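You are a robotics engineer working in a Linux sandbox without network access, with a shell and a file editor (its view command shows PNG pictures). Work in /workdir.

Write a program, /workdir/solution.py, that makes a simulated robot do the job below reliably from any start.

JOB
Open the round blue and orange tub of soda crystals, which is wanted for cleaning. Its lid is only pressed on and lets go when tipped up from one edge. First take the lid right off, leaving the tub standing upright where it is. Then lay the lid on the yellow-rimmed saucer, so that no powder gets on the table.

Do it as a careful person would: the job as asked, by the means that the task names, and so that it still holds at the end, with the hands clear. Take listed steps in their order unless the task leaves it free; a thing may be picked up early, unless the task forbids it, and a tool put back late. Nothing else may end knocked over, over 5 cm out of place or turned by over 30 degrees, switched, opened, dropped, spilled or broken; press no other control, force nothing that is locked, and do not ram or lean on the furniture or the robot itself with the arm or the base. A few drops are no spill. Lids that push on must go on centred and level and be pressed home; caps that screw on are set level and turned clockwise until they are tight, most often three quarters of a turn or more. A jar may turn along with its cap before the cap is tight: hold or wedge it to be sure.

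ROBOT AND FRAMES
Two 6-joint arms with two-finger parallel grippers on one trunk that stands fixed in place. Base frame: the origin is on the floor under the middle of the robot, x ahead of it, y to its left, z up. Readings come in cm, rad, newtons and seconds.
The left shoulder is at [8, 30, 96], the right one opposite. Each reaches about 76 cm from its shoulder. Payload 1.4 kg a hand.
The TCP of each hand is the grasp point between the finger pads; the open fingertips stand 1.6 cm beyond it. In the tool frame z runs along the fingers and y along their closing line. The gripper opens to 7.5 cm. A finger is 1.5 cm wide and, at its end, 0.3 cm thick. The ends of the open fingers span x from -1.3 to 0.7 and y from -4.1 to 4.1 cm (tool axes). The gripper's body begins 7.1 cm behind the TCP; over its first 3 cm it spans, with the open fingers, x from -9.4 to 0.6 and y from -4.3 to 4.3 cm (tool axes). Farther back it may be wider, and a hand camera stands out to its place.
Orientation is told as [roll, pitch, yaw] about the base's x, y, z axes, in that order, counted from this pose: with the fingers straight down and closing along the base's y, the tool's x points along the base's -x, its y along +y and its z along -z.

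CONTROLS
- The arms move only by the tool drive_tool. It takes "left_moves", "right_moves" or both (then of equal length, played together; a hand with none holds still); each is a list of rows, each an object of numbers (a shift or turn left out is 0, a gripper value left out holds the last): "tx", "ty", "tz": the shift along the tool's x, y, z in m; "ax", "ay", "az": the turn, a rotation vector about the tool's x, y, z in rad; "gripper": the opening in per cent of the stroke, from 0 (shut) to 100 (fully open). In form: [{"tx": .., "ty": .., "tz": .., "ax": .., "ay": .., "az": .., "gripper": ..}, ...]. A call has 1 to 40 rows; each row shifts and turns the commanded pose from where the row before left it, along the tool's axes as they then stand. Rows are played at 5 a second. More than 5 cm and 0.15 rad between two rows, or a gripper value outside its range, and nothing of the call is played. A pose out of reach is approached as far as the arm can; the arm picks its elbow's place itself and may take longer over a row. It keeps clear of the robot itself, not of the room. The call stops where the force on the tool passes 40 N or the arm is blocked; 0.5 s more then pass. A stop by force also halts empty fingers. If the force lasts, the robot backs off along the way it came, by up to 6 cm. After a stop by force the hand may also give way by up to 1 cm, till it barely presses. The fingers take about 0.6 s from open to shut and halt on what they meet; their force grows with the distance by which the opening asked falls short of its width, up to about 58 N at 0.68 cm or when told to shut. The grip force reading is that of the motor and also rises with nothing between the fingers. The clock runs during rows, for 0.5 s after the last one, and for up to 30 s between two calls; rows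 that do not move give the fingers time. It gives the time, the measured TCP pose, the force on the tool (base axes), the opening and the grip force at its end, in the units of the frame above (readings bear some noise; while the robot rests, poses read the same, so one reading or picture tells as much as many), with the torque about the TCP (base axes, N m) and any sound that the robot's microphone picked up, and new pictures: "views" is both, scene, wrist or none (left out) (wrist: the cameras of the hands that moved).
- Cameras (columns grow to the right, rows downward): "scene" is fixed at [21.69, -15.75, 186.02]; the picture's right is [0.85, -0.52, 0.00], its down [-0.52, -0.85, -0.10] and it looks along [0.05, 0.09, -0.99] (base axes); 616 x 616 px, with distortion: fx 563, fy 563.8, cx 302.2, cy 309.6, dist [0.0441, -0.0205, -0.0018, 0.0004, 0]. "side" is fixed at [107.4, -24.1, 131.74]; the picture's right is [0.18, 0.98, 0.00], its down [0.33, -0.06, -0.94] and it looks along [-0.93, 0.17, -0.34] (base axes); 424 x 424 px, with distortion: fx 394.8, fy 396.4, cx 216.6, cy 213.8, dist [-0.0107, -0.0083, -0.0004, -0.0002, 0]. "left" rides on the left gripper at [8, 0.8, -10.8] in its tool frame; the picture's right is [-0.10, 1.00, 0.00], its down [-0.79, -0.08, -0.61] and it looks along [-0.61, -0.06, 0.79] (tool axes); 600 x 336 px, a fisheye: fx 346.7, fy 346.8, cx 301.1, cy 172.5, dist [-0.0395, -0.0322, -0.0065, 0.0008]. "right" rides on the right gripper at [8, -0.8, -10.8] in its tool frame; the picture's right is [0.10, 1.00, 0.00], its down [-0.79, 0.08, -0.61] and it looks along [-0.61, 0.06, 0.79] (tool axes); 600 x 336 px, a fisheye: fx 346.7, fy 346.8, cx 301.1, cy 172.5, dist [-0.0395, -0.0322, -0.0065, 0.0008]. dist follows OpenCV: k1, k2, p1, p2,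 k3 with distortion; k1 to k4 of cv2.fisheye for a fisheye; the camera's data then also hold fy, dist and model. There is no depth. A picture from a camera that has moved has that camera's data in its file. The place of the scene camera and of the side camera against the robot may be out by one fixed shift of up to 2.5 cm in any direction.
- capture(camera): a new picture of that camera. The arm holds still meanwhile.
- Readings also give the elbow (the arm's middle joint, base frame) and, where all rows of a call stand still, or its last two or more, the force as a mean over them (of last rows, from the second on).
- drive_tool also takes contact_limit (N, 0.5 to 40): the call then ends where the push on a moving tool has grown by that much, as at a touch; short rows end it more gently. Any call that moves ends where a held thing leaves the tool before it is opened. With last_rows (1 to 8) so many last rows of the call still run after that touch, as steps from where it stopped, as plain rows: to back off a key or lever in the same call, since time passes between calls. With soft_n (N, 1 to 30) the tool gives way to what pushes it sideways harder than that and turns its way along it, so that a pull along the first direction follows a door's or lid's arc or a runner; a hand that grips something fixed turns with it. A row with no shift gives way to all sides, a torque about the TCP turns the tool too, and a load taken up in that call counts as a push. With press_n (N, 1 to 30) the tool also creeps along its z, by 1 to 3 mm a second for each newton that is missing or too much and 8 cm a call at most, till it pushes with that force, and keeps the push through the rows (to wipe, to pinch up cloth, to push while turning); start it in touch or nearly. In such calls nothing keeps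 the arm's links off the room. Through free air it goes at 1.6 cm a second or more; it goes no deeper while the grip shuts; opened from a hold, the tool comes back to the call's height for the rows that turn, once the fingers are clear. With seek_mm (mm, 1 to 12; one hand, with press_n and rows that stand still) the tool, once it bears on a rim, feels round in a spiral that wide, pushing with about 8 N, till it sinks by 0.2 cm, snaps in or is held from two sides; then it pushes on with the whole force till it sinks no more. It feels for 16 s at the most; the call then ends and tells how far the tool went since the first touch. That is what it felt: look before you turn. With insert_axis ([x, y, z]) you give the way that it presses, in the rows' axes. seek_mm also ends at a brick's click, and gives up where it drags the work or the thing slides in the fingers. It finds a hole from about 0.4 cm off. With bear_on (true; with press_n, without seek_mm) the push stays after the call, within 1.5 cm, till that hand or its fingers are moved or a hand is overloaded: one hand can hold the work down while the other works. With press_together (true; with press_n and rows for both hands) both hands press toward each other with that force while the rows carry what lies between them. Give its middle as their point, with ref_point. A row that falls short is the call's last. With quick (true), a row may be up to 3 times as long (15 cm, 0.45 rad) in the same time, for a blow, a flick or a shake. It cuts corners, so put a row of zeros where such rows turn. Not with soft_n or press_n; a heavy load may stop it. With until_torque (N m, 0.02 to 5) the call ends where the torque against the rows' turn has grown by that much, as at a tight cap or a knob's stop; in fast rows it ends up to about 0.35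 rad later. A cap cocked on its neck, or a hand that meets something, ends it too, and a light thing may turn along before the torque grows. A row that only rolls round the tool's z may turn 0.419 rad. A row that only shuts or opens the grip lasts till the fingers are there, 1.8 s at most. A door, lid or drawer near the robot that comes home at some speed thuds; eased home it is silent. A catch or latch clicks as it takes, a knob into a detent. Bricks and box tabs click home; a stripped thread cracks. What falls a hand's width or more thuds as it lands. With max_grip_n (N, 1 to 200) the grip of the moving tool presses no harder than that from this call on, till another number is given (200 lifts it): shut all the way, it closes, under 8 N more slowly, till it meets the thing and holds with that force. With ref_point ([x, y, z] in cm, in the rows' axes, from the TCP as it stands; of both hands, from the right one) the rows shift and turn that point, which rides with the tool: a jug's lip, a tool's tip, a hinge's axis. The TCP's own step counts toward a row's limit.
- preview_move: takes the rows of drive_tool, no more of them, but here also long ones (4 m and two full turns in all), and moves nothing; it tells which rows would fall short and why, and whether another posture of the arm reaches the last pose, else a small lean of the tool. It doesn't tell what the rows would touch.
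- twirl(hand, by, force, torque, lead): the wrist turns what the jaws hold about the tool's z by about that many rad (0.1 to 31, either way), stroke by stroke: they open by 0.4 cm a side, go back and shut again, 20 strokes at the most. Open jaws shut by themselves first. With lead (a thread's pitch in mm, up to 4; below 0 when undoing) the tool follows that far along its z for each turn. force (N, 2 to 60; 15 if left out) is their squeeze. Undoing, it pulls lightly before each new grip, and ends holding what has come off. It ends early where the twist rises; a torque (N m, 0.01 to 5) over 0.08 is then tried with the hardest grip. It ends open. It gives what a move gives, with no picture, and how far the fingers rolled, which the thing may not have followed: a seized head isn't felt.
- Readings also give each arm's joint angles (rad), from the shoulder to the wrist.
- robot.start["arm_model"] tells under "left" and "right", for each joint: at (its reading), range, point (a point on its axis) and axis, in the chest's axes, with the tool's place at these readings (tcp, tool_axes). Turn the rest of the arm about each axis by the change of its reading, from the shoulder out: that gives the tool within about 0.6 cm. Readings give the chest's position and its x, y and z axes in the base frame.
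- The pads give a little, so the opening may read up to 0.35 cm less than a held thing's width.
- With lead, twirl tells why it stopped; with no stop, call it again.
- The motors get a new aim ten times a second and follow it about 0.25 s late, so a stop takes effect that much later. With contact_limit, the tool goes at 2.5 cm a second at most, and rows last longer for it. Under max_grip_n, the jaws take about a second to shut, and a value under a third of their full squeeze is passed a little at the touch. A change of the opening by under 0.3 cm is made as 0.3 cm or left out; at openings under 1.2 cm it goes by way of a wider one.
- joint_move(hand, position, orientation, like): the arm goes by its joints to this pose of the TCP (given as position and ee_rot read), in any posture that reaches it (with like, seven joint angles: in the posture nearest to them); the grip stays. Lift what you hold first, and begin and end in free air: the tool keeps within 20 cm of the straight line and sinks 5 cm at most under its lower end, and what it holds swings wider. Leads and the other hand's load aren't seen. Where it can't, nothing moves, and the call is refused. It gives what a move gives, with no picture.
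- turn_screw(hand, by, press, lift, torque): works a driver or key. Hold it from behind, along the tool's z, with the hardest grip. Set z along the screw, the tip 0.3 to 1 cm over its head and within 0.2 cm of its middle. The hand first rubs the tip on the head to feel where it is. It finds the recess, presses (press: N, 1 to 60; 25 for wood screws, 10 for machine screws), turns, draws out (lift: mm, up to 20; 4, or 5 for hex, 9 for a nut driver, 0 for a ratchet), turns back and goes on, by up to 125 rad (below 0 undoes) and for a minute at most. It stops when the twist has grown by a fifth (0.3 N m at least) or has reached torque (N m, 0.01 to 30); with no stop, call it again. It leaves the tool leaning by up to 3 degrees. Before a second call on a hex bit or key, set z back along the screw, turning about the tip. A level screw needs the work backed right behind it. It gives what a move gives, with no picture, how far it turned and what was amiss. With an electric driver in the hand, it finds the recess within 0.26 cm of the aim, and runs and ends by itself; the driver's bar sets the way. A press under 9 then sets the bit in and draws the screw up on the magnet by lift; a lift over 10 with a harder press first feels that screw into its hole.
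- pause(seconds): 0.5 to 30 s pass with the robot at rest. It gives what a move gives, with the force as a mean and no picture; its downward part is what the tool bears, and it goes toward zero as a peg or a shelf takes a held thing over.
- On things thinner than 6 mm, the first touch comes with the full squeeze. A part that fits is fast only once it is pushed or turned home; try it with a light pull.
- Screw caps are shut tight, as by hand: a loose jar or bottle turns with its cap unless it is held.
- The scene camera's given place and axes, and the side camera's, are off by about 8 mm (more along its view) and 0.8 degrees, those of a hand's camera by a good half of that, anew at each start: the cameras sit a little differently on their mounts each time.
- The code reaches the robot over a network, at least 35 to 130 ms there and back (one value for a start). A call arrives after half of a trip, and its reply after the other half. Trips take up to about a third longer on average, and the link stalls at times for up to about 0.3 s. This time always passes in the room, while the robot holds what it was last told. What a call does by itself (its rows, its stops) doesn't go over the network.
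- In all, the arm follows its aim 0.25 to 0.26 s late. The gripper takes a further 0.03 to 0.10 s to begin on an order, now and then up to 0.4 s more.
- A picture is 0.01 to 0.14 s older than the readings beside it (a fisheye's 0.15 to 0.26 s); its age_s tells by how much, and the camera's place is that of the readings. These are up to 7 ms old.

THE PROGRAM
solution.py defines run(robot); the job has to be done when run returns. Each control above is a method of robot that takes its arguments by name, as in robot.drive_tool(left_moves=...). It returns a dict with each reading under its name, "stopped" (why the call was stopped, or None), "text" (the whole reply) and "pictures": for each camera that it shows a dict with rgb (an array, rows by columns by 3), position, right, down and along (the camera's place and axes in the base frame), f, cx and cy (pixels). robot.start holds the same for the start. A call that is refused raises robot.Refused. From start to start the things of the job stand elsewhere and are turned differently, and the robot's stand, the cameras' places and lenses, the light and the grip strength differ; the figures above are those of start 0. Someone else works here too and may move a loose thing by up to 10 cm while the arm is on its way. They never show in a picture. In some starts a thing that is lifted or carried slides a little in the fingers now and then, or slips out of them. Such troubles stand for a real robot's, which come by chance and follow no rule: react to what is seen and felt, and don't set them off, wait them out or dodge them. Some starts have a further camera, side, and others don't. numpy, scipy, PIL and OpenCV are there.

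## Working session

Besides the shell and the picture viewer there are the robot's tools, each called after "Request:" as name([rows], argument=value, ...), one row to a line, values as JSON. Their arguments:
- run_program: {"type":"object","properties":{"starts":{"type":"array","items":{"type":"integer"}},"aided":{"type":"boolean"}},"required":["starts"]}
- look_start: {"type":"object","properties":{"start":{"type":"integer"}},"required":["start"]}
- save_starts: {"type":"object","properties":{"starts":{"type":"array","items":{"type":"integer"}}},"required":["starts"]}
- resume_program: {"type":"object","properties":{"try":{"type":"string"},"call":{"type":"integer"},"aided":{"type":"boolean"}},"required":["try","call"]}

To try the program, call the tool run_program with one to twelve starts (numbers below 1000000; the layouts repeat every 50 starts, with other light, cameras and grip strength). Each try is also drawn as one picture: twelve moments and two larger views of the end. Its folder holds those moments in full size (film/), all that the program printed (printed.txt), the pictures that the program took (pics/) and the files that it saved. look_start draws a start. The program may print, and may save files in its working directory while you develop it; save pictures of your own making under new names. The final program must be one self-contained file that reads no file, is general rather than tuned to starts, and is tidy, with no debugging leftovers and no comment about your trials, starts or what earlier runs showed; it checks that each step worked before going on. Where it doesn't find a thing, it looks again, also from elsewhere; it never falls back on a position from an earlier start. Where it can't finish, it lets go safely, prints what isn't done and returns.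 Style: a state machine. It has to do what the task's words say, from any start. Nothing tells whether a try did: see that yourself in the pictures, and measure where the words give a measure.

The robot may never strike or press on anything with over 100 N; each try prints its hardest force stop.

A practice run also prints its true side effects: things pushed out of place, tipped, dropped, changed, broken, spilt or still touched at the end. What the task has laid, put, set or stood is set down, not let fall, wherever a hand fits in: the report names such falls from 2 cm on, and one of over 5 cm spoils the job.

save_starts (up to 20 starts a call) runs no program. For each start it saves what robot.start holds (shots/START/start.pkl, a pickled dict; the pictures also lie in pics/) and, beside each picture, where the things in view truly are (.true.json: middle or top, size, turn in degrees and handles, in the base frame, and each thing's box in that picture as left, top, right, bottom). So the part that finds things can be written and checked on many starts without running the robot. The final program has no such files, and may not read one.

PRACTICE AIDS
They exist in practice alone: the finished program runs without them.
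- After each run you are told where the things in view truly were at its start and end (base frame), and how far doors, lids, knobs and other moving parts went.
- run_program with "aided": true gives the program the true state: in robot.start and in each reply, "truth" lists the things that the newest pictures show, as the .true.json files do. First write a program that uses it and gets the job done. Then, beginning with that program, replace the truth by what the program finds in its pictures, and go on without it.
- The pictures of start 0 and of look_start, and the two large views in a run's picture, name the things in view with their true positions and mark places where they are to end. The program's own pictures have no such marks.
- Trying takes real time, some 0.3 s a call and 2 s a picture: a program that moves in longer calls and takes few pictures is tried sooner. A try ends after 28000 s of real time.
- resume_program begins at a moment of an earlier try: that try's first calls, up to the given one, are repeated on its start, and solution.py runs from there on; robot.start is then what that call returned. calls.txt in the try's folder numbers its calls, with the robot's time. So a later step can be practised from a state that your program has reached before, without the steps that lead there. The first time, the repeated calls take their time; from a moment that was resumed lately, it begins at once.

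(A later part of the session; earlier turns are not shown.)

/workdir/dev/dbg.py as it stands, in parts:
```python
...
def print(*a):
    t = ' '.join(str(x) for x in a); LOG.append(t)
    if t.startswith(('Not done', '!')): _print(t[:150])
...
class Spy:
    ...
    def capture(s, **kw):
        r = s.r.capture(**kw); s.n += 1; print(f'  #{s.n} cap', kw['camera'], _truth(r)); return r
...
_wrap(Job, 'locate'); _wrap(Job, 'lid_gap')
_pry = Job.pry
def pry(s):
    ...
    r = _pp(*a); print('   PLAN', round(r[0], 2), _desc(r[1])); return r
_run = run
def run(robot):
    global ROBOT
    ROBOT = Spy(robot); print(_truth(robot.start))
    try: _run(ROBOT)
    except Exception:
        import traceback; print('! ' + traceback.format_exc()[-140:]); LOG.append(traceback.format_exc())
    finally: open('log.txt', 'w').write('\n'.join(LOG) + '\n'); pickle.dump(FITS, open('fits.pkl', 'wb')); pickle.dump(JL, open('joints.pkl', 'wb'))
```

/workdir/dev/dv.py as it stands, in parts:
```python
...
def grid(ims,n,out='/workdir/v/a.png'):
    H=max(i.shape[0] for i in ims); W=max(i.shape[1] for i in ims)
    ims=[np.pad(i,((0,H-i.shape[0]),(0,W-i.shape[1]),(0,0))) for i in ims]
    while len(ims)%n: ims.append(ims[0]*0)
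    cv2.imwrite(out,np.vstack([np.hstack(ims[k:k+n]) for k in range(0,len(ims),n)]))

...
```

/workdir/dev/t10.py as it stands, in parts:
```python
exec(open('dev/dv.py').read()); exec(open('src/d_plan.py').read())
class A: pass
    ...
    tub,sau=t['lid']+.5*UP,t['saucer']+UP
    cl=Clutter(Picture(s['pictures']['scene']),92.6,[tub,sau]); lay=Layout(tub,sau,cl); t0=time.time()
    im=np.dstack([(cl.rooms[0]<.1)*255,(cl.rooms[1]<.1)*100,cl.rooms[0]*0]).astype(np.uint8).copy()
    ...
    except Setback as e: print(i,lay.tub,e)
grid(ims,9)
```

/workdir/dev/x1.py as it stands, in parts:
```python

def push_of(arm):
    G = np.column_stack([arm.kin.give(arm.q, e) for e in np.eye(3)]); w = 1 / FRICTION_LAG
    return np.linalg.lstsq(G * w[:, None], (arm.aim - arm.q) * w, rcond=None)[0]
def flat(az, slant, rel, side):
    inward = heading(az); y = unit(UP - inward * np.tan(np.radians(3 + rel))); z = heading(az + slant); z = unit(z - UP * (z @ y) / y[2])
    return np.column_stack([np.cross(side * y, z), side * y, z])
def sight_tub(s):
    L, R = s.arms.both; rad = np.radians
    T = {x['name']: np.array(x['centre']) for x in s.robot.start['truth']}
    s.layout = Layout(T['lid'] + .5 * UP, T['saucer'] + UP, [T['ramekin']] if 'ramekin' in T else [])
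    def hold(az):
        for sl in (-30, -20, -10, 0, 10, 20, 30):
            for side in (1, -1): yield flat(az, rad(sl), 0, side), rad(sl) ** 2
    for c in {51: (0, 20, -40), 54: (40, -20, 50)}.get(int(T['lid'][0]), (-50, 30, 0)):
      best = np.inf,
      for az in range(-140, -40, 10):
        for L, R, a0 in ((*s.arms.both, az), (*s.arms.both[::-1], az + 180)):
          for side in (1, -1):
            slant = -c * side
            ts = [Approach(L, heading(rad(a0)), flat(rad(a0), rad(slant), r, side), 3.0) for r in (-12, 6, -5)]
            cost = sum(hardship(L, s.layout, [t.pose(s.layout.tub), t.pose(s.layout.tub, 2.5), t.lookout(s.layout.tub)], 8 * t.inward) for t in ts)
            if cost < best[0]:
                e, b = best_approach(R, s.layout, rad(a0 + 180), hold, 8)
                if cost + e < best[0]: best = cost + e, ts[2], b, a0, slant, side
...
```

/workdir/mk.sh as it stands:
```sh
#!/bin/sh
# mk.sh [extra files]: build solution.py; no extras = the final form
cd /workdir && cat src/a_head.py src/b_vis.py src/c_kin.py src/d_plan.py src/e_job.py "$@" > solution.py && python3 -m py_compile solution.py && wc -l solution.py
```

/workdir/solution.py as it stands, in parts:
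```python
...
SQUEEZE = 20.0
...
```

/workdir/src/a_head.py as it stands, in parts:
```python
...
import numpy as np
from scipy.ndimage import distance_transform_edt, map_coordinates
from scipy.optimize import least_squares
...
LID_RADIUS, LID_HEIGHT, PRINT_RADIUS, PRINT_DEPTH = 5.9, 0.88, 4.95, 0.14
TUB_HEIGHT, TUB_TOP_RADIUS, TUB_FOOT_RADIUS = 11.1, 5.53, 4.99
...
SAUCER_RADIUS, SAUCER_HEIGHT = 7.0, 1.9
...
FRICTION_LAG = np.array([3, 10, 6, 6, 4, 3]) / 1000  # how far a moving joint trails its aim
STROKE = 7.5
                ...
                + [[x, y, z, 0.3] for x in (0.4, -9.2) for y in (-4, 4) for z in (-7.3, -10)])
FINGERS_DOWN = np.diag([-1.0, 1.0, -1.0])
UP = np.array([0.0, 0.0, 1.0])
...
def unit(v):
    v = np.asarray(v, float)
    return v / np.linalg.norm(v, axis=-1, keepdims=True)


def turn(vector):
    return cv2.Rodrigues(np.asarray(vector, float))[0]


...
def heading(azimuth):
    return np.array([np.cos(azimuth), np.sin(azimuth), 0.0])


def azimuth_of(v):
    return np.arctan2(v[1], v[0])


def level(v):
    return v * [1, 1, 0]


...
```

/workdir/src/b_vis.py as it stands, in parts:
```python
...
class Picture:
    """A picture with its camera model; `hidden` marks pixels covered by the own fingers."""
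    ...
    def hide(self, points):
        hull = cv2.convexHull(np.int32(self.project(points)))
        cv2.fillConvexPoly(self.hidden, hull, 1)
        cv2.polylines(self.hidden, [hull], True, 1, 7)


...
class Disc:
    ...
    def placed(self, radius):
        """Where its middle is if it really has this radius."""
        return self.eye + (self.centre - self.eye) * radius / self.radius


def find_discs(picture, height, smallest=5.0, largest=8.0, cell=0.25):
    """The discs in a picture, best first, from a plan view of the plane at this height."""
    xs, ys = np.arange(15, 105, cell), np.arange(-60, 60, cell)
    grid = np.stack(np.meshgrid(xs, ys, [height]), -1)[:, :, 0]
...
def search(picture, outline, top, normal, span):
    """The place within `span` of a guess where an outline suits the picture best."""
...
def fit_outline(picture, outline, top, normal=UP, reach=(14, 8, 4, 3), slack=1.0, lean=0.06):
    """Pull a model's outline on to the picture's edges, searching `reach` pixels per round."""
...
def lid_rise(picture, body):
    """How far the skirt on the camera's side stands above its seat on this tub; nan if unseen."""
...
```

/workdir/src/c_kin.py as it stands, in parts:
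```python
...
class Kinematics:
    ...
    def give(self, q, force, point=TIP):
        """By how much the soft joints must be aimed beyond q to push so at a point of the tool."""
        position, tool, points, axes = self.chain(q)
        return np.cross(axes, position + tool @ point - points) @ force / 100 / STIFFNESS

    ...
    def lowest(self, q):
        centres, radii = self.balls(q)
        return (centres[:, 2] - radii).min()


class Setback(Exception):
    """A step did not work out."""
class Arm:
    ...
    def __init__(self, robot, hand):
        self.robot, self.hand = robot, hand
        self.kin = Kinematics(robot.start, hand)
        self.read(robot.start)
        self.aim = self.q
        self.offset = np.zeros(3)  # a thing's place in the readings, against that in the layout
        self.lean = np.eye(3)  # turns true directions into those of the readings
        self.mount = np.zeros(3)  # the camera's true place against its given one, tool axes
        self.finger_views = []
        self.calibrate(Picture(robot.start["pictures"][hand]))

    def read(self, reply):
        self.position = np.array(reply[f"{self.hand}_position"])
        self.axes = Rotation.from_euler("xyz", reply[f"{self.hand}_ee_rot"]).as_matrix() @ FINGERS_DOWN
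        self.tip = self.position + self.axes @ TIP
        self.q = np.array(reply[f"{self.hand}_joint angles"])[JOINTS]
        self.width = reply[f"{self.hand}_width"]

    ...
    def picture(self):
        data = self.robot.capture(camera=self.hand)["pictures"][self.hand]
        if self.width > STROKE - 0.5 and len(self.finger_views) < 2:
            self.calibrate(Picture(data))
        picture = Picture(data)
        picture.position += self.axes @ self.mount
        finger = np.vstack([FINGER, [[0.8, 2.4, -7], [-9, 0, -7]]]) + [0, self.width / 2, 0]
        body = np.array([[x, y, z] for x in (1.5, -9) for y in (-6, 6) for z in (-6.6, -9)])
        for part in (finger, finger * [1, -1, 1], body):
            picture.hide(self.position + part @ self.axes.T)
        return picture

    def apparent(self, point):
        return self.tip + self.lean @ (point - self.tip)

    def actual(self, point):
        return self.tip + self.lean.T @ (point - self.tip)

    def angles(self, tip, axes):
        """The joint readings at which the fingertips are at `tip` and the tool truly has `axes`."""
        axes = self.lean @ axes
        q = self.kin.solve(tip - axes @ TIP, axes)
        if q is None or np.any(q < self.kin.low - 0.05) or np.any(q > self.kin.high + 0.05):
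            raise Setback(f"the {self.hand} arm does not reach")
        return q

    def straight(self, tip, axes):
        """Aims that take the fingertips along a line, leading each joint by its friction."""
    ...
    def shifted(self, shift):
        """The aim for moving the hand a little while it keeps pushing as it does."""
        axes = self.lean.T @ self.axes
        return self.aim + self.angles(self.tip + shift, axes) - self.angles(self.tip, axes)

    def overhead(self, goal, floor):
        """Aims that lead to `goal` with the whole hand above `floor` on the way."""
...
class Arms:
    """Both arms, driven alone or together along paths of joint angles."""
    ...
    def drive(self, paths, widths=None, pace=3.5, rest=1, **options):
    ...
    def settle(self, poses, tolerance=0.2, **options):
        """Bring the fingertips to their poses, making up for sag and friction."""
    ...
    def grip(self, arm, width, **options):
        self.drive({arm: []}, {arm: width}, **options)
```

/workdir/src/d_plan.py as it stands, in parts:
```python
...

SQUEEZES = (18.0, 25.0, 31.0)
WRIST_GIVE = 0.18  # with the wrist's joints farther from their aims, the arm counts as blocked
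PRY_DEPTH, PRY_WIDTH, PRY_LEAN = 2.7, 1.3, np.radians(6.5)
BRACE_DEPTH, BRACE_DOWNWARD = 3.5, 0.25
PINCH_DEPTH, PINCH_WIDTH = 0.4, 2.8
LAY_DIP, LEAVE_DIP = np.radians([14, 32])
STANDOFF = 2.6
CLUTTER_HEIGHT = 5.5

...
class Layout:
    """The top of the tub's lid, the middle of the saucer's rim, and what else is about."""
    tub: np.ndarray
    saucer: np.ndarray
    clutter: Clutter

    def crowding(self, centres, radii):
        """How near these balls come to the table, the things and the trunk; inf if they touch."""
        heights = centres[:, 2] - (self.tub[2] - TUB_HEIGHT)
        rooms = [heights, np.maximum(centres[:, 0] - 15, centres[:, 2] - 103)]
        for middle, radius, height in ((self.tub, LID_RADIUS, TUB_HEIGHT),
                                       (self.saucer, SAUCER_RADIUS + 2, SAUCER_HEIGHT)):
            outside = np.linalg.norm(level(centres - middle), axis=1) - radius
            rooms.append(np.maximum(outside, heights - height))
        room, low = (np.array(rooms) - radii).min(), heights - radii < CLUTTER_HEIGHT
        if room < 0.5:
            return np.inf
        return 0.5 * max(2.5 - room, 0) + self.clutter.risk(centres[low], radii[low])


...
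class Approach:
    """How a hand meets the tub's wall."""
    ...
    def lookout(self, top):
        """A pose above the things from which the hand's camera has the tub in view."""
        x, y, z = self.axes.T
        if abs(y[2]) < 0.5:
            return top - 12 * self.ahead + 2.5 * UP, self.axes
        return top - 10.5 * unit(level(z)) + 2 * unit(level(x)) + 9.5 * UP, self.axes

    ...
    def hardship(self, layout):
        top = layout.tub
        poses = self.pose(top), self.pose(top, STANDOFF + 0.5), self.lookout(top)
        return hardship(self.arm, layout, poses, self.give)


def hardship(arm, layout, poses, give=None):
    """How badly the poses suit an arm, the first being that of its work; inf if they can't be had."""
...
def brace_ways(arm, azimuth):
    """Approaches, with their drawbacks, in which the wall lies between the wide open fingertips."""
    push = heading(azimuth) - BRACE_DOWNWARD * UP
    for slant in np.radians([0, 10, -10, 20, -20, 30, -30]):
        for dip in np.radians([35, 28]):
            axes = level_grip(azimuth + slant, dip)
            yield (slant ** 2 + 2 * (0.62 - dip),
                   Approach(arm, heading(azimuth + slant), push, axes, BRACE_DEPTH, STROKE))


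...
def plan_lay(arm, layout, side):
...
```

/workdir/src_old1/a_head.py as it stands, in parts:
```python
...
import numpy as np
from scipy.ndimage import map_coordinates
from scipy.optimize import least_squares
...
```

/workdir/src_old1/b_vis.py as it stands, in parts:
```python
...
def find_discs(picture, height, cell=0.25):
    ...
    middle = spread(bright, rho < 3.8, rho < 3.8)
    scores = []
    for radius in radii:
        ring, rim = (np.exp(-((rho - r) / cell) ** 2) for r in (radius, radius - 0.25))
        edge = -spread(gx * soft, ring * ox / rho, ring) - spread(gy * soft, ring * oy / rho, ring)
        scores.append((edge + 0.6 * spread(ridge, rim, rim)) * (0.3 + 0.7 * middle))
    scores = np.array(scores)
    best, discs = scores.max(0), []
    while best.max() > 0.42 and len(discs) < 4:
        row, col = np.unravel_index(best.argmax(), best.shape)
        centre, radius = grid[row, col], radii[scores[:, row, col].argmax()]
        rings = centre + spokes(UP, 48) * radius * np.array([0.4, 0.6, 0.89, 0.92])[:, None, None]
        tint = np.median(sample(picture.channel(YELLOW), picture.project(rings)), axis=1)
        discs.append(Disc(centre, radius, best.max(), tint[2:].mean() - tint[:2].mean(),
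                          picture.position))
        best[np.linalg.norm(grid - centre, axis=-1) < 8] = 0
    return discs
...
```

```bash
cd /workdir; cp src_old1/b_vis.py src/b_vis.py
python3 - <<'E'
p='src/a_head.py'; s=open(p).read()
s=s.replace("from scipy.ndimage import distance_transform_edt, map_coordinates","from scipy.ndimage import map_coordinates")
open(p,'w').write(s)
p='src/d_plan.py'; s=open(p).read()
s=s.replace("SQUEEZES = (18.0, 25.0, 31.0)","SQUEEZES = (18.0, 24.0, 29.0)")
s=s.replace("BRACE_DEPTH, BRACE_DOWNWARD = 3.5, 0.25","BRACE_DEPTH, BRACE_DOWNWARD = 3.4, 0.45")
s=s.replace("CLUTTER_HEIGHT = 5.5","CLUTTER_HEIGHT = 5.0  # small things may stand about unseen")
s=s.replace('''    """The top of the tub's lid, the middle of the saucer's rim, and what else is about."""
    tub: np.ndarray
    saucer: np.ndarray
    clutter: Clutter
''','''    """The top of the tub's lid and the middle of the saucer's rim."""
    tub: np.ndarray
    saucer: np.ndarray
''')
s=s.replace('''        room, low = (np.array(rooms) - radii).min(), heights - radii < CLUTTER_HEIGHT
        if room < 0.5:
            return np.inf
        return 0.5 * max(2.5 - room, 0) + self.clutter.risk(centres[low], radii[low])
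''','''        room = (np.array(rooms) - radii).min()
        beyond = level(centres - self.tub) @ (self.saucer - self.tub) < 0
        stoop = (CLUTTER_HEIGHT - heights + radii)[beyond].max(initial=0)
        return np.inf if room < 0.5 else 0.5 * max(2.5 - room, 0) + stoop
''')
s=s.replace("yield (slant ** 2 + 2 * (0.62 - dip),\n                   Approach(arm, heading(azimuth + slant), push, axes, BRACE_DEPTH, STROKE))","yield slant ** 2, Approach(arm, heading(azimuth + slant), push, axes, BRACE_DEPTH, STROKE)")
s=s.replace("np.radians([35, 28])","np.radians([36, 28])")
open(p,'w').write(s)
p='dev/t10.py'; s=open(p).read()
a=s.index("    cl=Clutter"); b=s.index("    try:")
s=s[:a]+"    lay=Layout(tub,sau); t0=time.time()\n"+s[b:]
s=s.replace("grid(ims,9)","").replace("*25;","*24;")
open(p,'w').write(s)
E
LEAN=0.07 python3 dev/t10.py
```

```text
 0 [43. -1.] l p-102 h -72 d  3 s 1.0 m0.26 g0.20 c2.0 ram 37 | r p  78 h  78 d 36 s 0.0 m0.56 g0.13 c0.0 ram 23 | l h -68 d  2 s-1.0 m0.34 lay-50 c0.8 1s
 1 [ 48. -18.] l p-110 h -80 d -2 s-1.0 m0.33 g0.09 c0.3 ram 24 | r p  70 h  70 d 36 s 0.0 m0.42 g0.13 c0.1 ram  7 | l h -82 d  2 s-1.0 m0.40 lay-50 c0.2 1s
 2 [ 68. -23.] l p -95 h -65 d -2 s 1.0 m0.06 g0.20 c3.2 ram123 | r p  85 h  55 d 36 s 0.0 m0.47 g0.22 c2.0 ram132 | l h -68 d  2 s 1.0 m0.42 lay-40 c0.0 0s
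 3 [ 69. -21.] l p -95 h -65 d -2 s 1.0 m0.08 g0.20 c3.1 ram121 | r p  85 h  55 d 36 s 0.0 m0.36 g0.22 c2.1 ram130 | l h -68 d  2 s 1.0 m0.41 lay-40 c0.0 0s
 4 [ 36. -20.] l p-118 h -88 d -6 s-1.0 m0.27 g0.09 c1.1 ram 25 | r p  62 h  53 d 36 s 0.0 m0.50 g0.14 c0.0 ram 19 | l h -90 d  2 s-1.0 m0.41 lay-70 c0.0 1s
 5 [ 46. -22.] l p-118 h -88 d -6 s-1.0 m0.35 g0.09 c0.2 ram 17 | r p  63 h  63 d 36 s 0.0 m0.42 g0.12 c0.0 ram 10 | l h -90 d  2 s 1.0 m0.37 lay0 c0.0 0s
 6 [68. 13.] r p 100 h  80 d -3 s-1.0 m0.30 g0.16 c1.2 ram119 | l p -80 h -60 d 36 s 0.0 m0.43 g0.17 c0.9 ram130 | r h   0 d  2 s 1.0 m0.50 lay10 c0.0 1s
 7 [ 51. -11.] l p-110 h -80 d -2 s-1.0 m0.29 g0.09 c0.5 ram 33 | r p  70 h  70 d 36 s 0.0 m0.48 g0.12 c0.0 ram 19 | l h -75 d  2 s-1.0 m0.40 lay-50 c0.0 1s
 8 [ 52. -18.] l p-110 h -80 d -6 s-1.0 m0.35 g0.09 c0.2 ram133 | r p  70 h  70 d 36 s 0.0 m0.42 g0.13 c0.0 ram144 | r h  45 d  2 s 1.0 m0.29 lay50 c0.0 1s
 9 [ 53. -12.] l p-110 h -80 d -2 s-1.0 m0.30 g0.09 c0.5 ram 35 | r p  70 h  70 d 36 s 0.0 m0.47 g0.12 c0.0 ram 18 | l h -75 d  2 s-1.0 m0.40 lay-60 c0.0 1s
10 [ 61. -14.] l p-102 h -72 d -6 s-1.0 m0.34 g0.09 c0.2 ram 30 | r p  77 h  68 d 36 s 0.0 m0.47 g0.14 c0.2 ram 10 | l h -75 d  2 s-1.0 m0.39 lay-60 c0.0 1s
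11 [65. -3.] l p-102 h -72 d -2 s-1.0 m0.24 g0.09 c1.0 ram123 | r p  77 h  68 d 36 s 0.0 m0.40 g0.14 c0.1 ram131 | l h -68 d  2 s 1.0 m0.41 lay-20 c0.0 1s
12 [ 50. -17.] l p-110 h -80 d -2 s-1.0 m0.33 g0.09 c0.4 ram 31 | r p  70 h  70 d 36 s 0.0 m0.43 g0.13 c0.0 ram 17 | l h -82 d  2 s-1.0 m0.37 lay-50 c0.1 1s
13 [ 52. -13.] l p-110 h -80 d -2 s-1.0 m0.31 g0.09 c0.4 ram 25 | r p  70 h  70 d 36 s 0.0 m0.47 g0.12 c0.0 ram 10 | l h -75 d  2 s-1.0 m0.42 lay-50 c0.0 1s
14 [60. -5.] l p-102 h -72 d -2 s-1.0 m0.28 g0.09 c0.6 ram 32 | r p  78 h  78 d 36 s 0.0 m0.47 g0.13 c0.0 ram 10 | r h  38 d  2 s 1.0 m0.37 lay40 c0.1 1s
15 [ 52. -14.] l p-110 h -80 d -2 s-1.0 m0.32 g0.09 c0.4 ram 24 | r p  70 h  70 d 36 s 0.0 m0.45 g0.12 c0.0 ram 15 | l h -75 d  2 s-1.0 m0.44 lay-40 c0.0 1s
16 [ 51. -14.] l p-110 h -80 d -2 s-1.0 m0.32 g0.09 c0.4 ram 31 | r p  70 h  70 d 36 s 0.0 m0.46 g0.12 c0.0 ram 18 | l h -75 d  2 s 1.0 m0.40 lay-10 c0.0 1s
17 [61. -7.] l p-102 h -72 d -6 s-1.0 m0.30 g0.09 c0.4 ram 32 | r p  77 h  68 d 36 s 0.0 m0.53 g0.14 c0.1 ram 11 | r h  38 d  2 s 1.0 m0.40 lay60 c0.1 1s
18 [54. -5.] l p-102 h -72 d -2 s-1.0 m0.29 g0.09 c0.3 ram134 | r p  78 h  78 d 36 s 0.0 m0.49 g0.13 c0.0 ram140 | l h -68 d  2 s-1.0 m0.40 lay-40 c0.0 1s
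19 [60. -8.] l p-102 h -72 d -2 s-1.0 m0.30 g0.09 c0.8 ram128 | r p  77 h  68 d 36 s 0.0 m0.52 g0.14 c0.2 ram136 | l h -68 d  2 s 1.0 m0.41 lay-20 c0.0 1s
20 [ 55. -17.] l p-110 h -80 d -6 s-1.0 m0.34 g0.09 c0.2 ram 18 | r p  70 h  70 d 36 s 0.0 m0.43 g0.13 c0.0 ram 12 | l h -82 d  2 s 1.0 m0.38 lay-20 c0.0 0s
21 [ 72. -11.] l p -95 h -65 d -2 s 1.0 m0.35 g0.20 c1.7 ram 31 | r p  85 h  55 d 28 s 0.0 m0.40 g0.20 c1.7 ram 16 | l h -68 d  2 s 1.0 m0.41 lay-40 c0.0 0s
22 [ 46. -11.] l p-110 h -80 d -2 s-1.0 m0.32 g0.09 c0.7 ram 28 | r p  70 h  70 d 36 s 0.0 m0.49 g0.12 c0.0 ram 22 | l h -75 d  2 s-1.0 m0.43 lay-40 c0.0 1s
23 [56. -9.] l p-102 h -72 d -2 s-1.0 m0.31 g0.09 c0.4 ram132 | r p  78 h  78 d 36 s 0.0 m0.45 g0.13 c0.0 ram139 | r h  52 d  2 s 1.0 m0.40 lay40 c0.2 1s
24 [ 38. -17.] l p-118 h -88 d -2 s-1.0 m0.34 g0.09 c0.3 ram 29 | r p  63 h  63 d 36 s 0.0 m0.47 g0.12 c0.0 ram 21 | l h -90 d  2 s 1.0 m0.37 lay-30 c0.0 1s
25 [60. -7.] l p -95 h -65 d -6 s-1.0 m0.34 g0.09 c1.0 ram 29 | r p  85 h  75 d 36 s 0.0 m0.48 g0.15 c0.3 ram  7 | l h -68 d  2 s 1.0 m0.41 lay-30 c0.0 1s
26 [ 63. -20.] l p -95 h -85 d -4 s 1.0 m0.33 g0.11 c0.0 ram 17 | r p  85 h  65 d 36 s 0.0 m0.44 g0.18 c1.5 ram  7 | l h -82 d  2 s 1.0 m0.38 lay-30 c0.0 1s
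27 [ 54. -11.] l p-102 h -72 d -6 s-1.0 m0.34 g0.09 c1.0 ram134 | r p  78 h  78 d 36 s 0.0 m0.43 g0.13 c0.1 ram141 | l h -75 d  2 s-1.0 m0.38 lay-60 c0.0 1s
28 [ 44. -16.] l p-110 h -80 d -2 s-1.0 m0.33 g0.09 c0.4 ram 36 | r p  70 h  70 d 36 s 0.0 m0.44 g0.12 c0.0 ram 24 | l h -82 d  2 s-1.0 m0.40 lay-60 c0.0 1s
29 [ 58. -20.] l p-102 h -72 d -2 s-1.0 m0.33 g0.09 c0.2 ram 18 | r p  77 h  68 d 36 s 0.0 m0.42 g0.15 c0.6 ram  9 | l h -82 d  2 s 1.0 m0.38 lay-30 c0.0 1s
30 [ 38. -20.] l p-125 h -95 d -2 s-1.0 m0.28 g0.09 c0.5 ram 24 | r p  55 h  55 d 36 s 0.0 m0.48 g0.12 c0.0 ram 17 | l h -90 d  2 s-1.0 m0.38 lay-60 c0.0 1s
31 [ 66. -12.] l p-110 h -80 d -2 s 1.0 m0.29 g0.20 c2.0 ram 28 | r p  70 h  60 d 36 s 0.0 m0.54 g0.14 c0.1 ram  7 | l h -68 d  2 s-1.0 m0.46 lay-40 c0.0 1s
32 [ 54. -13.] l p-110 h -80 d -2 s-1.0 m0.31 g0.09 c0.5 ram 26 | r p  70 h  70 d 36 s 0.0 m0.47 g0.12 c0.0 ram 15 | l h -75 d  2 s 1.0 m0.40 lay-20 c0.0 1s
33 [ 40. -12.] l p-110 h -80 d -2 s-1.0 m0.28 g0.09 c0.4 ram 31 | r p  70 h  70 d 36 s 0.0 m0.49 g0.12 c0.0 ram 16 | l h -75 d  2 s-1.0 m0.44 lay-60 c0.3 1s
34 [50.  5.] l p -95 h -65 d  3 s 1.0 m0.29 g0.20 c2.2 ram 40 | r p  85 h  85 d 36 s 0.0 m0.53 g0.13 c0.0 ram 21 | l h -52 d  2 s-1.0 m0.30 lay-40 c0.0 1s
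35 [ 39. -16.] l p-118 h -88 d -2 s-1.0 m0.33 g0.09 c0.3 ram 32 | r p  63 h  63 d 36 s 0.0 m0.48 g0.12 c0.0 ram 19 | l h -82 d  2 s-1.0 m0.45 lay-50 c0.1 1s
```

```bash
cd /workdir; python3 - <<'E'
p='src/c_kin.py'; s=open(p).read()
s=s.replace('''        self.aim = self.q
        self.offset''','''        self.aim = self.q
        self.home = self.q - [0, 0.2, 0, 0, 0, 0]  # where it stood at first, a little higher
        self.holds_lid = False
        self.offset''')
s=s.replace('''        for part in (finger, finger * [1, -1, 1], body):
            picture.hide(self.position + part @ self.axes.T)
''','''        parts = [finger, finger * [1, -1, 1], body] + [HELD_LID] * self.holds_lid
        for part in parts:
            picture.hide(self.position + part @ self.axes.T)
''')
open(p,'w').write(s)
p='src/a_head.py'; s=open(p).read()
s=s.replace('''FINGERS_DOWN =''','''# The outline of a lid that is pinched by its rim, tool axes.
HELD_LID = np.array([[6.3 * np.sin(t), y, 7 + 6.3 * np.cos(t)]
                     for t in np.linspace(0, 2 * np.pi, 24) for y in (-0.9, 0.9)])
FINGERS_DOWN =''')
open(p,'w').write(s)
p='src/b_vis.py'; s=open(p).read()
s=s.replace('''        return self.eye + (self.centre - self.eye) * radius / self.radius
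''','''        return self.eye + (self.centre - self.eye) * radius / self.radius

    def at_height(self, height):
        """Where its middle is if it really lies at this height."""
        return self.placed(self.radius * (height - self.eye[2]) / (self.centre[2] - self.eye[2]))
''')
s=s.replace("best.max() > 0.42 and","best.max() > 0.5 and")
open(p,'w').write(s)
E
cat > src/e_job.py <<'E'


# ---------------------------------------------------------------- the job

class Job:
    """The state machine: each state is a method that returns the next one, or None at the end."""

    def __init__(self, robot):
        self.robot = robot
        self.arms = Arms(robot)
        self.layout = None
        self.ways = ()  # the approaches in use
        self.failed = []  # approaches that came to nothing
        self.squeezes = []  # those still to be tried in the present approach
        self.laying = None
        self.lid_loose = False
        self.setbacks = 0

    # ------------------------------------------------------------ helpers

    def top(self, arm):
        return self.layout.tub + arm.offset

    def travel(self, goals, widths=None, pace=3.5):
        """Move over the things to these joint angles; an arm without a goal goes home."""
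        paths = {}
        for arm in self.arms.both:
            floor = self.top(arm)[2] + 3.5 if self.layout else arm.kin.lowest(arm.home)
            if arm in goals or np.abs(arm.aim - arm.home).max() > 0.05:
                paths[arm] = arm.overhead(goals.get(arm, arm.home), floor)
        if paths:
            self.arms.drive(paths, widths, pace)

    def views(self):
        """Pictures of the table: from the fixed cameras, again with the arms aside, then from the hands."""
        fixed = [camera for camera in ("scene", "side") if camera in self.robot.start["pictures"]]
        for swing in (0.0, 0.3):
            self.travel({arm: arm.home + [swing * np.sign(arm.kin.point[0, 1]), 0, 0, 0, 0, 0]
                         for arm in self.arms.both})
            for camera in fixed:
                yield Picture(self.robot.capture(camera=camera)["pictures"][camera])

    def locate(self, arm, outline, guess, span):
        """Where a level thing is in the arm's readings, or None; also learns how these lean."""
        picture, top, normal = arm.picture(), arm.apparent(guess), arm.lean @ UP
        fit = None if span > 3 else fit_outline(picture, outline, top, normal)
        if fit is None or fit.share < 0.6:
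            top = search(picture, lid_outline if outline is tub_outline else outline, top, normal, span)
            fit = fit_outline(picture, outline, top, normal)
        if fit.found < 30 or fit.share < 0.5:
            return None
        arm.lean = turn(np.cross(UP, fit.normal))
        return arm.actual(fit.top)

    def find_tub(self, arm, span):
        """Correct the tub's place by the hand's camera; gives the size of the correction."""
        before, top = self.top(arm), self.locate(arm, tub_outline, self.top(arm), span)
        if top is None:
            raise Setback("the tub is not where it was")
        arm.offset = top - self.layout.tub
        return np.linalg.norm(top - before)

    def sight(self, plan):
        """Plan the approaches, look at the tub from their lookouts, and plan anew from what is seen."""
        for look in range(3):
            self.ways = plan(self.arms.both, self.layout, self.failed)
            self.travel({way.arm: way.arm.angles(*way.lookout(self.top(way.arm))) for way in self.ways},
                        {way.arm: way.width if look else STROKE for way in self.ways})
            if max([self.find_tub(way.arm, 8.0) for way in self.ways]) < 2.0 and look:
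                return

    def move_to(self, gap, **options):
        """Take the fingertips straight to this distance from the tub's wall."""
        self.arms.drive({way.arm: way.arm.straight(*way.pose(self.top(way.arm), gap))
                         for way in self.ways}, **options)

    def touch(self, gap):
        """Line the fingertips up by sight, then bring them slowly to the wall."""
        for way in self.ways:
            for _ in range(3):
                change = self.find_tub(way.arm, 2.5)
                self.arms.settle({way.arm: way.pose(self.top(way.arm), 1.8)}, 0.4)
                if change < 0.5:
                    break
        self.arms.settle({way.arm: way.pose(self.top(way.arm), 0.9) for way in self.ways}, pace=1.0)
        self.move_to(gap, pace=0.4)

    def lid_gap(self, arm, seated):
        """How far the lid's near edge stands above its seat on the upright tub; nan if unclear."""
        picture, top, normal = arm.picture(), arm.apparent(self.top(arm)), arm.lean @ UP
        tub = fit_outline(picture, tub_outline if seated else body_outline, top, normal,
                          (14, 8, 4, 3) if seated else (9, 5))
        body = fit_outline(picture, body_outline, tub.top, tub.normal, (6, 3), 0.3, 0.02)
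        return lid_rise(picture, body) if body.share > 0.6 else np.nan

    # ------------------------------------------------------------ states

    def survey(self):
        """Find the tub and the saucer."""
        for picture in self.views():
            discs = find_discs(picture, 95.0)[:2]
            if len(discs) < 2:
                continue
            lid, saucer = sorted(discs, key=lambda disc: -disc.band)
            tub = lid.at_height(self.layout.tub[2]) if self.layout else lid.placed(LID_RADIUS)
            self.layout = Layout(tub, saucer.at_height(tub[2] - TUB_HEIGHT + SAUCER_HEIGHT))
            for arm in self.arms.both:
                arm.offset[:2] = 0
            return self.sight_lid if self.lid_loose else self.sight_tub
        raise Setback("the tub and the saucer are not both in view")

    def sight_tub(self):
        self.sight(plan_clamp)
        self.move_to(STANDOFF, widths={way.arm: way.width for way in self.ways}, pace=1.5)
        most = min(WRIST_GIVE / np.linalg.norm(way.give(way.arm.q)[3:]) for way in self.ways)
        self.squeezes = sorted({min(squeeze, most) for squeeze in SQUEEZES})
        return self.clamp

    def clamp(self):
        """Squeeze the tub's wall between the two hands."""
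        self.touch(-0.1)
        self.unloaded = {way.arm: way.arm.aim for way in self.ways}
        touches, squeeze = [way.arm.tip for way in self.ways], self.squeezes.pop(0)
        for force in np.linspace(0, squeeze, int(squeeze / 6) + 2)[1:]:
            self.arms.drive({way.arm: [self.unloaded[way.arm] + force * way.give(way.arm.q)]
                             for way in self.ways}, pace=1.0, rest=0)
            if any(np.linalg.norm(way.arm.tip - tip) > 2.2 for way, tip in zip(self.ways, touches)):
                self.arms.drive({arm: [aim] for arm, aim in self.unloaded.items()}, rest=0)
                raise Setback("the tub slides between the hands")
        return self.pry

    def pry(self):
        """Open the jaws under the lid's skirt until its edge comes up, and ease it down again."""
        arm, width = self.ways[0].arm, PRY_WIDTH
        for step in (0.8, 0.6, 0.6, 0.6, 0.6):
            width += step
            self.arms.drive({arm: [arm.shifted(UP * step / 2)]}, {arm: width})
            self.lid_loose = self.lid_gap(arm, True) > 0.3
            if self.lid_loose:
                break
        self.arms.drive({arm: [arm.shifted(UP * (PRY_WIDTH - width) / 2)]}, {arm: PRY_WIDTH})
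        return self.unclamp

    def unclamp(self):
        self.arms.drive({arm: [aim] for arm, aim in self.unloaded.items()}, pace=1.0, rest=0)
        self.move_to(STANDOFF + 0.5, pace=1.0)
        if self.lid_loose:
            return self.survey
        if self.squeezes:
            return self.clamp
        raise Setback("the lid does not let go")

    def sight_lid(self):
        self.sight(plan_pinch)
        self.move_to(STANDOFF, widths={way.arm: way.width for way in self.ways}, pace=1.5)
        return self.pinch

    def pinch(self):
        """Take the loose lid by its rim."""
        arm = self.ways[0].arm
        self.touch(-0.4)
        self.arms.grip(arm, 0.0, max_grip_n=30, rest=3)
        if not 0.5 < arm.width < 1.3:
            self.arms.grip(arm, PINCH_WIDTH)
            raise Setback("the fingers missed the lid's rim")
        return self.lift

    def lift(self):
        """Lift the lid, seeing to it that the tub stays behind."""
        way = self.ways[0]
        arm, seat = way.arm, way.arm.tip
        for rise in (1.3, 2.0):
            self.arms.drive({arm: arm.straight(seat + rise * UP, way.axes)}, pace=0.5)
            if self.lid_gap(arm, False) > 0.5:
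                arm.holds_lid = True
                self.arms.drive({arm: arm.straight(seat + 5 * UP, way.axes)}, pace=0.8)
                return self.carry
        self.arms.drive({arm: arm.straight(seat, way.axes)}, pace=0.5)
        self.arms.grip(arm, PINCH_WIDTH)
        self.lid_loose = False
        raise Setback("the lid does not come off")

    def carry(self):
        """Bring the lid over the saucer and line it up by sight."""
        arm = self.ways[0].arm
        _, self.laying = plan_lay(arm, self.layout, np.sign(arm.axes[2, 1]))
        saucer = self.layout.saucer + arm.offset
        goal = arm.angles(*self.laying.pose(saucer, 14.0, 0.0))
        self.arms.drive({arm: arm.overhead(goal, self.top(arm)[2] - 1)}, pace=2.0)
        self.arms.drive({arm: arm.straight(*self.laying.pose(saucer, 13.0))}, pace=2.0)
        for rise, span in ((7.0, 8.0), (4.5, 2.5), (4.0, 2.5)):
            saucer = self.locate(arm, saucer_outline, saucer, span)
            if saucer is None:
                raise Setback("the saucer is not where it was")
            self.arms.settle({arm: self.laying.pose(saucer, rise)}, 0.4, pace=1.5)
        self.saucer = saucer
        return self.lay

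    def lay(self):
        """Set the lid's far edge down, open, and let its near edge slide off the lower finger."""
        arm, pose = self.ways[0].arm, self.laying.pose
        self.arms.drive({arm: arm.straight(*pose(self.saucer, 2.3))}, pace=0.5)
        self.arms.grip(arm, 1.7)
        arm.holds_lid = False
        self.arms.drive({arm: arm.straight(*pose(self.saucer, 1.0, LEAVE_DIP))}, pace=0.5)
        self.arms.drive({arm: arm.straight(*pose(self.saucer, 1.5, LEAVE_DIP, 3.0))}, pace=0.5)
        return self.check

    def check(self):
        arm = self.ways[0].arm
        self.arms.drive({arm: arm.straight(*self.laying.pose(self.saucer, 11.0, LEAVE_DIP, 5.0))},
                        {arm: STROKE})
        self.locate(arm, lid_outline, self.saucer + 0.6 * UP, 4.0)
        self.locate(arm, saucer_outline, self.saucer, 2.5)
        self.travel({})
        return None

    def recover(self):
        """Get the hands clear of the things and begin again with a fresh look."""
        self.setbacks += 1
        self.failed += self.ways
        self.arms.drive({arm: arm.straight(arm.tip - 3 * unit(level(arm.axes[:, 2])), arm.lean.T @ arm.axes)
                         for arm in (way.arm for way in self.ways)}, pace=1.0)
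        self.ways = ()
        return self.survey if self.setbacks < 4 else None


def run(robot):
    job = Job(robot)
    state = job.survey
    while state is not None:
        print(state.__name__)
        try:
            state = state()
        except Setback as setback:
            print("Not done:", setback)
            state = job.recover if state != job.recover and job.ways else None
E
python3 - <<'E'
p='/workdir/dev/dbg.py'; s=open(p).read()
a=s.index("_pry = Job.pry"); b=s.index("_run = run")
s=s[:a]+'''def push_of(arm):
    G = np.column_stack([arm.kin.give(arm.q, e) for e in np.eye(3)]); w = 1 / FRICTION_LAG
    return np.linalg.lstsq(G * w[:, None], (arm.aim - arm.q) * w, rcond=None)[0]
_clamp = Job.clamp
def clamp(s):
    s.sq = s.squeezes[0]; v = _clamp(s); print('   SQUEEZE', s.sq, [(push_of(w.arm).round(0), np.linalg.norm((w.arm.aim - w.arm.q)[3:]).round(2)) for w in s.ways]); return v
Job.clamp = clamp
_pry = Job.pry
SUM = []
def pry(s):
    v = _pry(s); print('   POPPED', s.lid_loose, s.sq); SUM.append(f"Q{s.sq:.0f}{'+' if s.lid_loose else '-'}"); return v
Job.pry = pry
_pc = plan_clamp
def _desc(a): return f"{a.arm.hand} in {np.degrees(azimuth_of(a.ahead)):.0f} hd {np.degrees(azimuth_of(a.axes[:,2])):.0f} dip {-np.degrees(np.arcsin(a.axes[2,2])):.0f} s{a.axes[2,1]:.2f} off{a.arm.offset}"
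def plan_clamp(arms, layout, *a):
    r = _pc(arms, layout, *a); print('   PLAN', layout.tub, layout.saucer, _desc(r[0]), '|', _desc(r[1]), [round(w.hardship(layout), 1) for w in r]); return r
_pp = plan_pinch
def plan_pinch(arms, layout, *a):
    r = _pp(arms, layout, *a); print('   PLAN', layout.tub, layout.saucer, _desc(r[0])); return r
_fd = find_discs
def find_discs(p, *a):
    r = _fd(p, *a); print('     discs', [(d.centre[:2].round(1), round(float(d.radius), 2), round(float(d.score), 2), round(float(d.band))) for d in r]); return r
'''+s[b:]
s=s.replace("    finally: open(","    finally: print('!', *SUM); open(")
open(p,'w').write(s)
E
./mk.sh dev/dbg.py
```

```text
1111 solution.py
```

Request:
run_program(starts=[0,2,4,7], aided=true)

```text
start 0: the program ran to its end; ended at 0 s after 0 calls; force stops 0; side effects: none; picture: runs/022_start0/film.png
truly, at the start (base frame, cm): soda crystals tub middle [42.8, -0.7, 94.0], turned -33.0 degrees; lid middle [42.8, -0.7, 99.2], turned -33.0 degrees; saucer middle [39.6, 17.7, 89.5], turned 117.0 degrees; monitor power button middle [40.8, -76.6, 103.6], slid to -0.0 (shut 0.0, open 0.2); round stool seat middle [9.0, -51.0, 64.3], turned to -0.0 degrees (shut -1350.0, open 4050.0); ramekin middle [65.0, -31.8, 90.9], turned -90.0 degrees
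truly, at the end (base frame, cm): soda crystals tub middle [42.8, -0.7, 94.0], turned -33.0 degrees; lid middle [42.8, -0.7, 99.2], turned -33.0 degrees; saucer middle [39.6, 17.7, 89.5], turned 117.0 degrees; monitor power button middle [40.8, -76.6, 103.6], slid to -0.0 (shut 0.0, open 0.2); round stool seat middle [9.0, -51.0, 64.3], turned to -0.0 degrees (shut -1350.0, open 4050.0); ramekin middle [65.0, -31.8, 90.9], turned -90.0 degrees
truly, parts that move: monitor power button slides from 0 (shut) to 2 (open) mm: -0 at the start, -0 to -0 on the way, -0 at the end; round stool seat turns from -1350 (shut) to 4050 (open) degrees: -0 at the start, -0 to -0 on the way, -0 at the end
! ve(paths, widths, pace)
    ~~~~~~~~~~~~~~~^^^^^^^^^^^^^^^^^^^^^
TypeError: drive() takes from 2 to 3 positional arguments but 4 were given

!

start 2: the program ran to its end; ended at 0 s after 0 calls; force stops 0; side effects: none; picture: runs/022_start2/film.png
truly, at the start (base frame, cm): soda crystals tub middle [67.5, -23.2, 94.0], turned -27.0 degrees; lid middle [67.5, -23.2, 99.2], turned -27.0 degrees; saucer middle [58.6, -0.1, 89.5], turned 140.0 degrees; round stool seat middle [14.0, -61.0, 64.3], turned to -0.0 degrees (shut -1350.0, open 4050.0)
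truly, at the end (base frame, cm): soda crystals tub middle [67.5, -23.2, 94.0], turned -27.0 degrees; lid middle [67.5, -23.2, 99.2], turned -27.0 degrees; saucer middle [58.6, -0.1, 89.5], turned 140.0 degrees; round stool seat middle [14.0, -61.0, 64.3], turned to -0.0 degrees (shut -1350.0, open 4050.0)
truly, parts that move: round stool seat turns from -1350 (shut) to 4050 (open) degrees: -0 at the start, -0 to -0 on the way, -0 at the end
! ve(paths, widths, pace)
    ~~~~~~~~~~~~~~~^^^^^^^^^^^^^^^^^^^^^
TypeError: drive() takes from 2 to 3 positional arguments but 4 were given

!

start 4: the program ran to its end; ended at 0 s after 0 calls; force stops 0; side effects: none; picture: runs/022_start4/film.png
truly, at the start (base frame, cm): soda crystals tub middle [36.4, -20.1, 94.0], turned 156.0 degrees; lid middle [36.4, -20.1, 99.2], turned 156.0 degrees; saucer middle [44.0, -3.9, 89.5], turned -93.0 degrees; ramekin middle [53.8, -42.0, 90.9], turned -90.0 degrees; monitor power button middle [40.8, -81.6, 103.6], slid to -0.0 (shut 0.0, open 0.2); round stool seat middle [9.0, -56.0, 64.3], turned to -0.0 degrees (shut -1350.0, open 4050.0)
truly, at the end (base frame, cm): soda crystals tub middle [36.4, -20.1, 94.0], turned 156.0 degrees; lid middle [36.4, -20.1, 99.2], turned 156.0 degrees; saucer middle [44.0, -3.9, 89.5], turned -93.0 degrees; ramekin middle [53.8, -42.0, 90.9], turned -90.0 degrees; monitor power button middle [40.8, -81.6, 103.6], slid to -0.0 (shut 0.0, open 0.2); round stool seat middle [9.0, -56.0, 64.3], turned to -0.0 degrees (shut -1350.0, open 4050.0)
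truly, parts that move: monitor power button slides from 0 (shut) to 2 (open) mm: -0 at the start, -0 to -0 on the way, -0 at the end; round stool seat turns from -1350 (shut) to 4050 (open) degrees: -0 at the start, -0 to -0 on the way, -0 at the end
! ve(paths, widths, pace)
    ~~~~~~~~~~~~~~~^^^^^^^^^^^^^^^^^^^^^
TypeError: drive() takes from 2 to 3 positional arguments but 4 were given

!

start 7: the program ran to its end; ended at 0 s after 0 calls; force stops 0; side effects: none; picture: runs/022_start7/film.png
truly, at the start (base frame, cm): soda crystals tub middle [51.2, -11.1, 94.0], turned 83.0 degrees; lid middle [51.2, -11.1, 99.2], turned 83.0 degrees; saucer middle [48.0, 12.2, 89.5], turned -131.0 degrees; ramekin middle [66.3, -42.0, 90.9], turned -90.0 degrees; round stool seat middle [14.0, -56.0, 64.3], turned to -0.0 degrees (shut -1350.0, open 4050.0)
truly, at the end (base frame, cm): soda crystals tub middle [51.2, -11.1, 94.0], turned 83.0 degrees; lid middle [51.2, -11.1, 99.2], turned 83.0 degrees; saucer middle [48.0, 12.2, 89.5], turned -131.0 degrees; ramekin middle [66.3, -42.0, 90.9], turned -90.0 degrees; round stool seat middle [14.0, -56.0, 64.3], turned to -0.0 degrees (shut -1350.0, open 4050.0)
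truly, parts that move: round stool seat turns from -1350 (shut) to 4050 (open) degrees: -0 at the start, -0 to -0 on the way, -0 at the end
! ve(paths, widths, pace)
    ~~~~~~~~~~~~~~~^^^^^^^^^^^^^^^^^^^^^
TypeError: drive() takes from 2 to 3 positional arguments but 4 were given

!
```

```bash
cd /workdir; sed -i 's/self.arms.drive(paths, widths, pace)/self.arms.drive(paths, widths, pace=pace)/' src/e_job.py; ./mk.sh dev/dbg.py; python3 -m pyflakes solution.py 2>&1 | head
```

```text
1111 solution.py
python3.13: No module named pyflakes
```

Request:
run_program(starts=[0,7], aided=true)

```text
start 0: the program ran to its end; ended at 165 s after 126 calls; force stops 0; side effects: none; picture: runs/023_start0/film.png
truly, at the start (base frame, cm): soda crystals tub middle [42.8, -0.7, 94.0], turned -33.0 degrees; lid middle [42.8, -0.7, 99.2], turned -33.0 degrees; saucer middle [39.6, 17.7, 89.5], turned 117.0 degrees; monitor power button middle [40.8, -76.6, 103.6], slid to -0.0 (shut 0.0, open 0.2); round stool seat middle [9.0, -51.0, 64.3], turned to -0.0 degrees (shut -1350.0, open 4050.0); ramekin middle [65.0, -31.8, 90.9], turned -90.0 degrees
truly, at the end (base frame, cm): soda crystals tub middle [43.9, -1.7, 94.0], turned -38.0 degrees; lid middle [38.7, 18.0, 90.7], turned -18.0 degrees; saucer middle [39.3, 17.3, 89.5], turned 119.0 degrees; monitor power button middle [40.8, -76.6, 103.6], slid to -0.0 (shut 0.0, open 0.2)
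truly, parts that move: monitor power button slides from 0 (shut) to 2 (open) mm: -0 at the start, -0 to -0 on the way, -0 at the end; round stool seat turns from -1350 (shut) to 4050 (open) degrees: -0 at the start, -0 to -0 on the way, -0 at the end
Not done: the lid does not let go
! Q18- Q21- Q18+

start 7: the program ran to its end; ended at 88 s after 62 calls; force stops 0; side effects: none; picture: runs/023_start7/film.png
truly, at the start (base frame, cm): soda crystals tub middle [51.2, -11.1, 94.0], turned 83.0 degrees; lid middle [51.2, -11.1, 99.2], turned 83.0 degrees; saucer middle [48.0, 12.2, 89.5], turned -131.0 degrees; ramekin middle [66.3, -42.0, 90.9], turned -90.0 degrees; round stool seat middle [14.0, -56.0, 64.3], turned to -0.0 degrees (shut -1350.0, open 4050.0)
truly, at the end (base frame, cm): soda crystals tub middle [51.3, -11.5, 94.0], turned 82.0 degrees; lid middle [47.4, 12.5, 90.7], turned 109.0 degrees; saucer middle [48.0, 12.0, 89.5], turned -130.0 degrees; round stool seat middle [14.0, -56.0, 64.3], turned to -0.0 degrees (shut -1350.0, open 4050.0)
truly, parts that move: round stool seat turns from -1350 (shut) to 4050 (open) degrees: -0 at the start, -0 to -0 on the way, -0 at the end
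! Q18+
```

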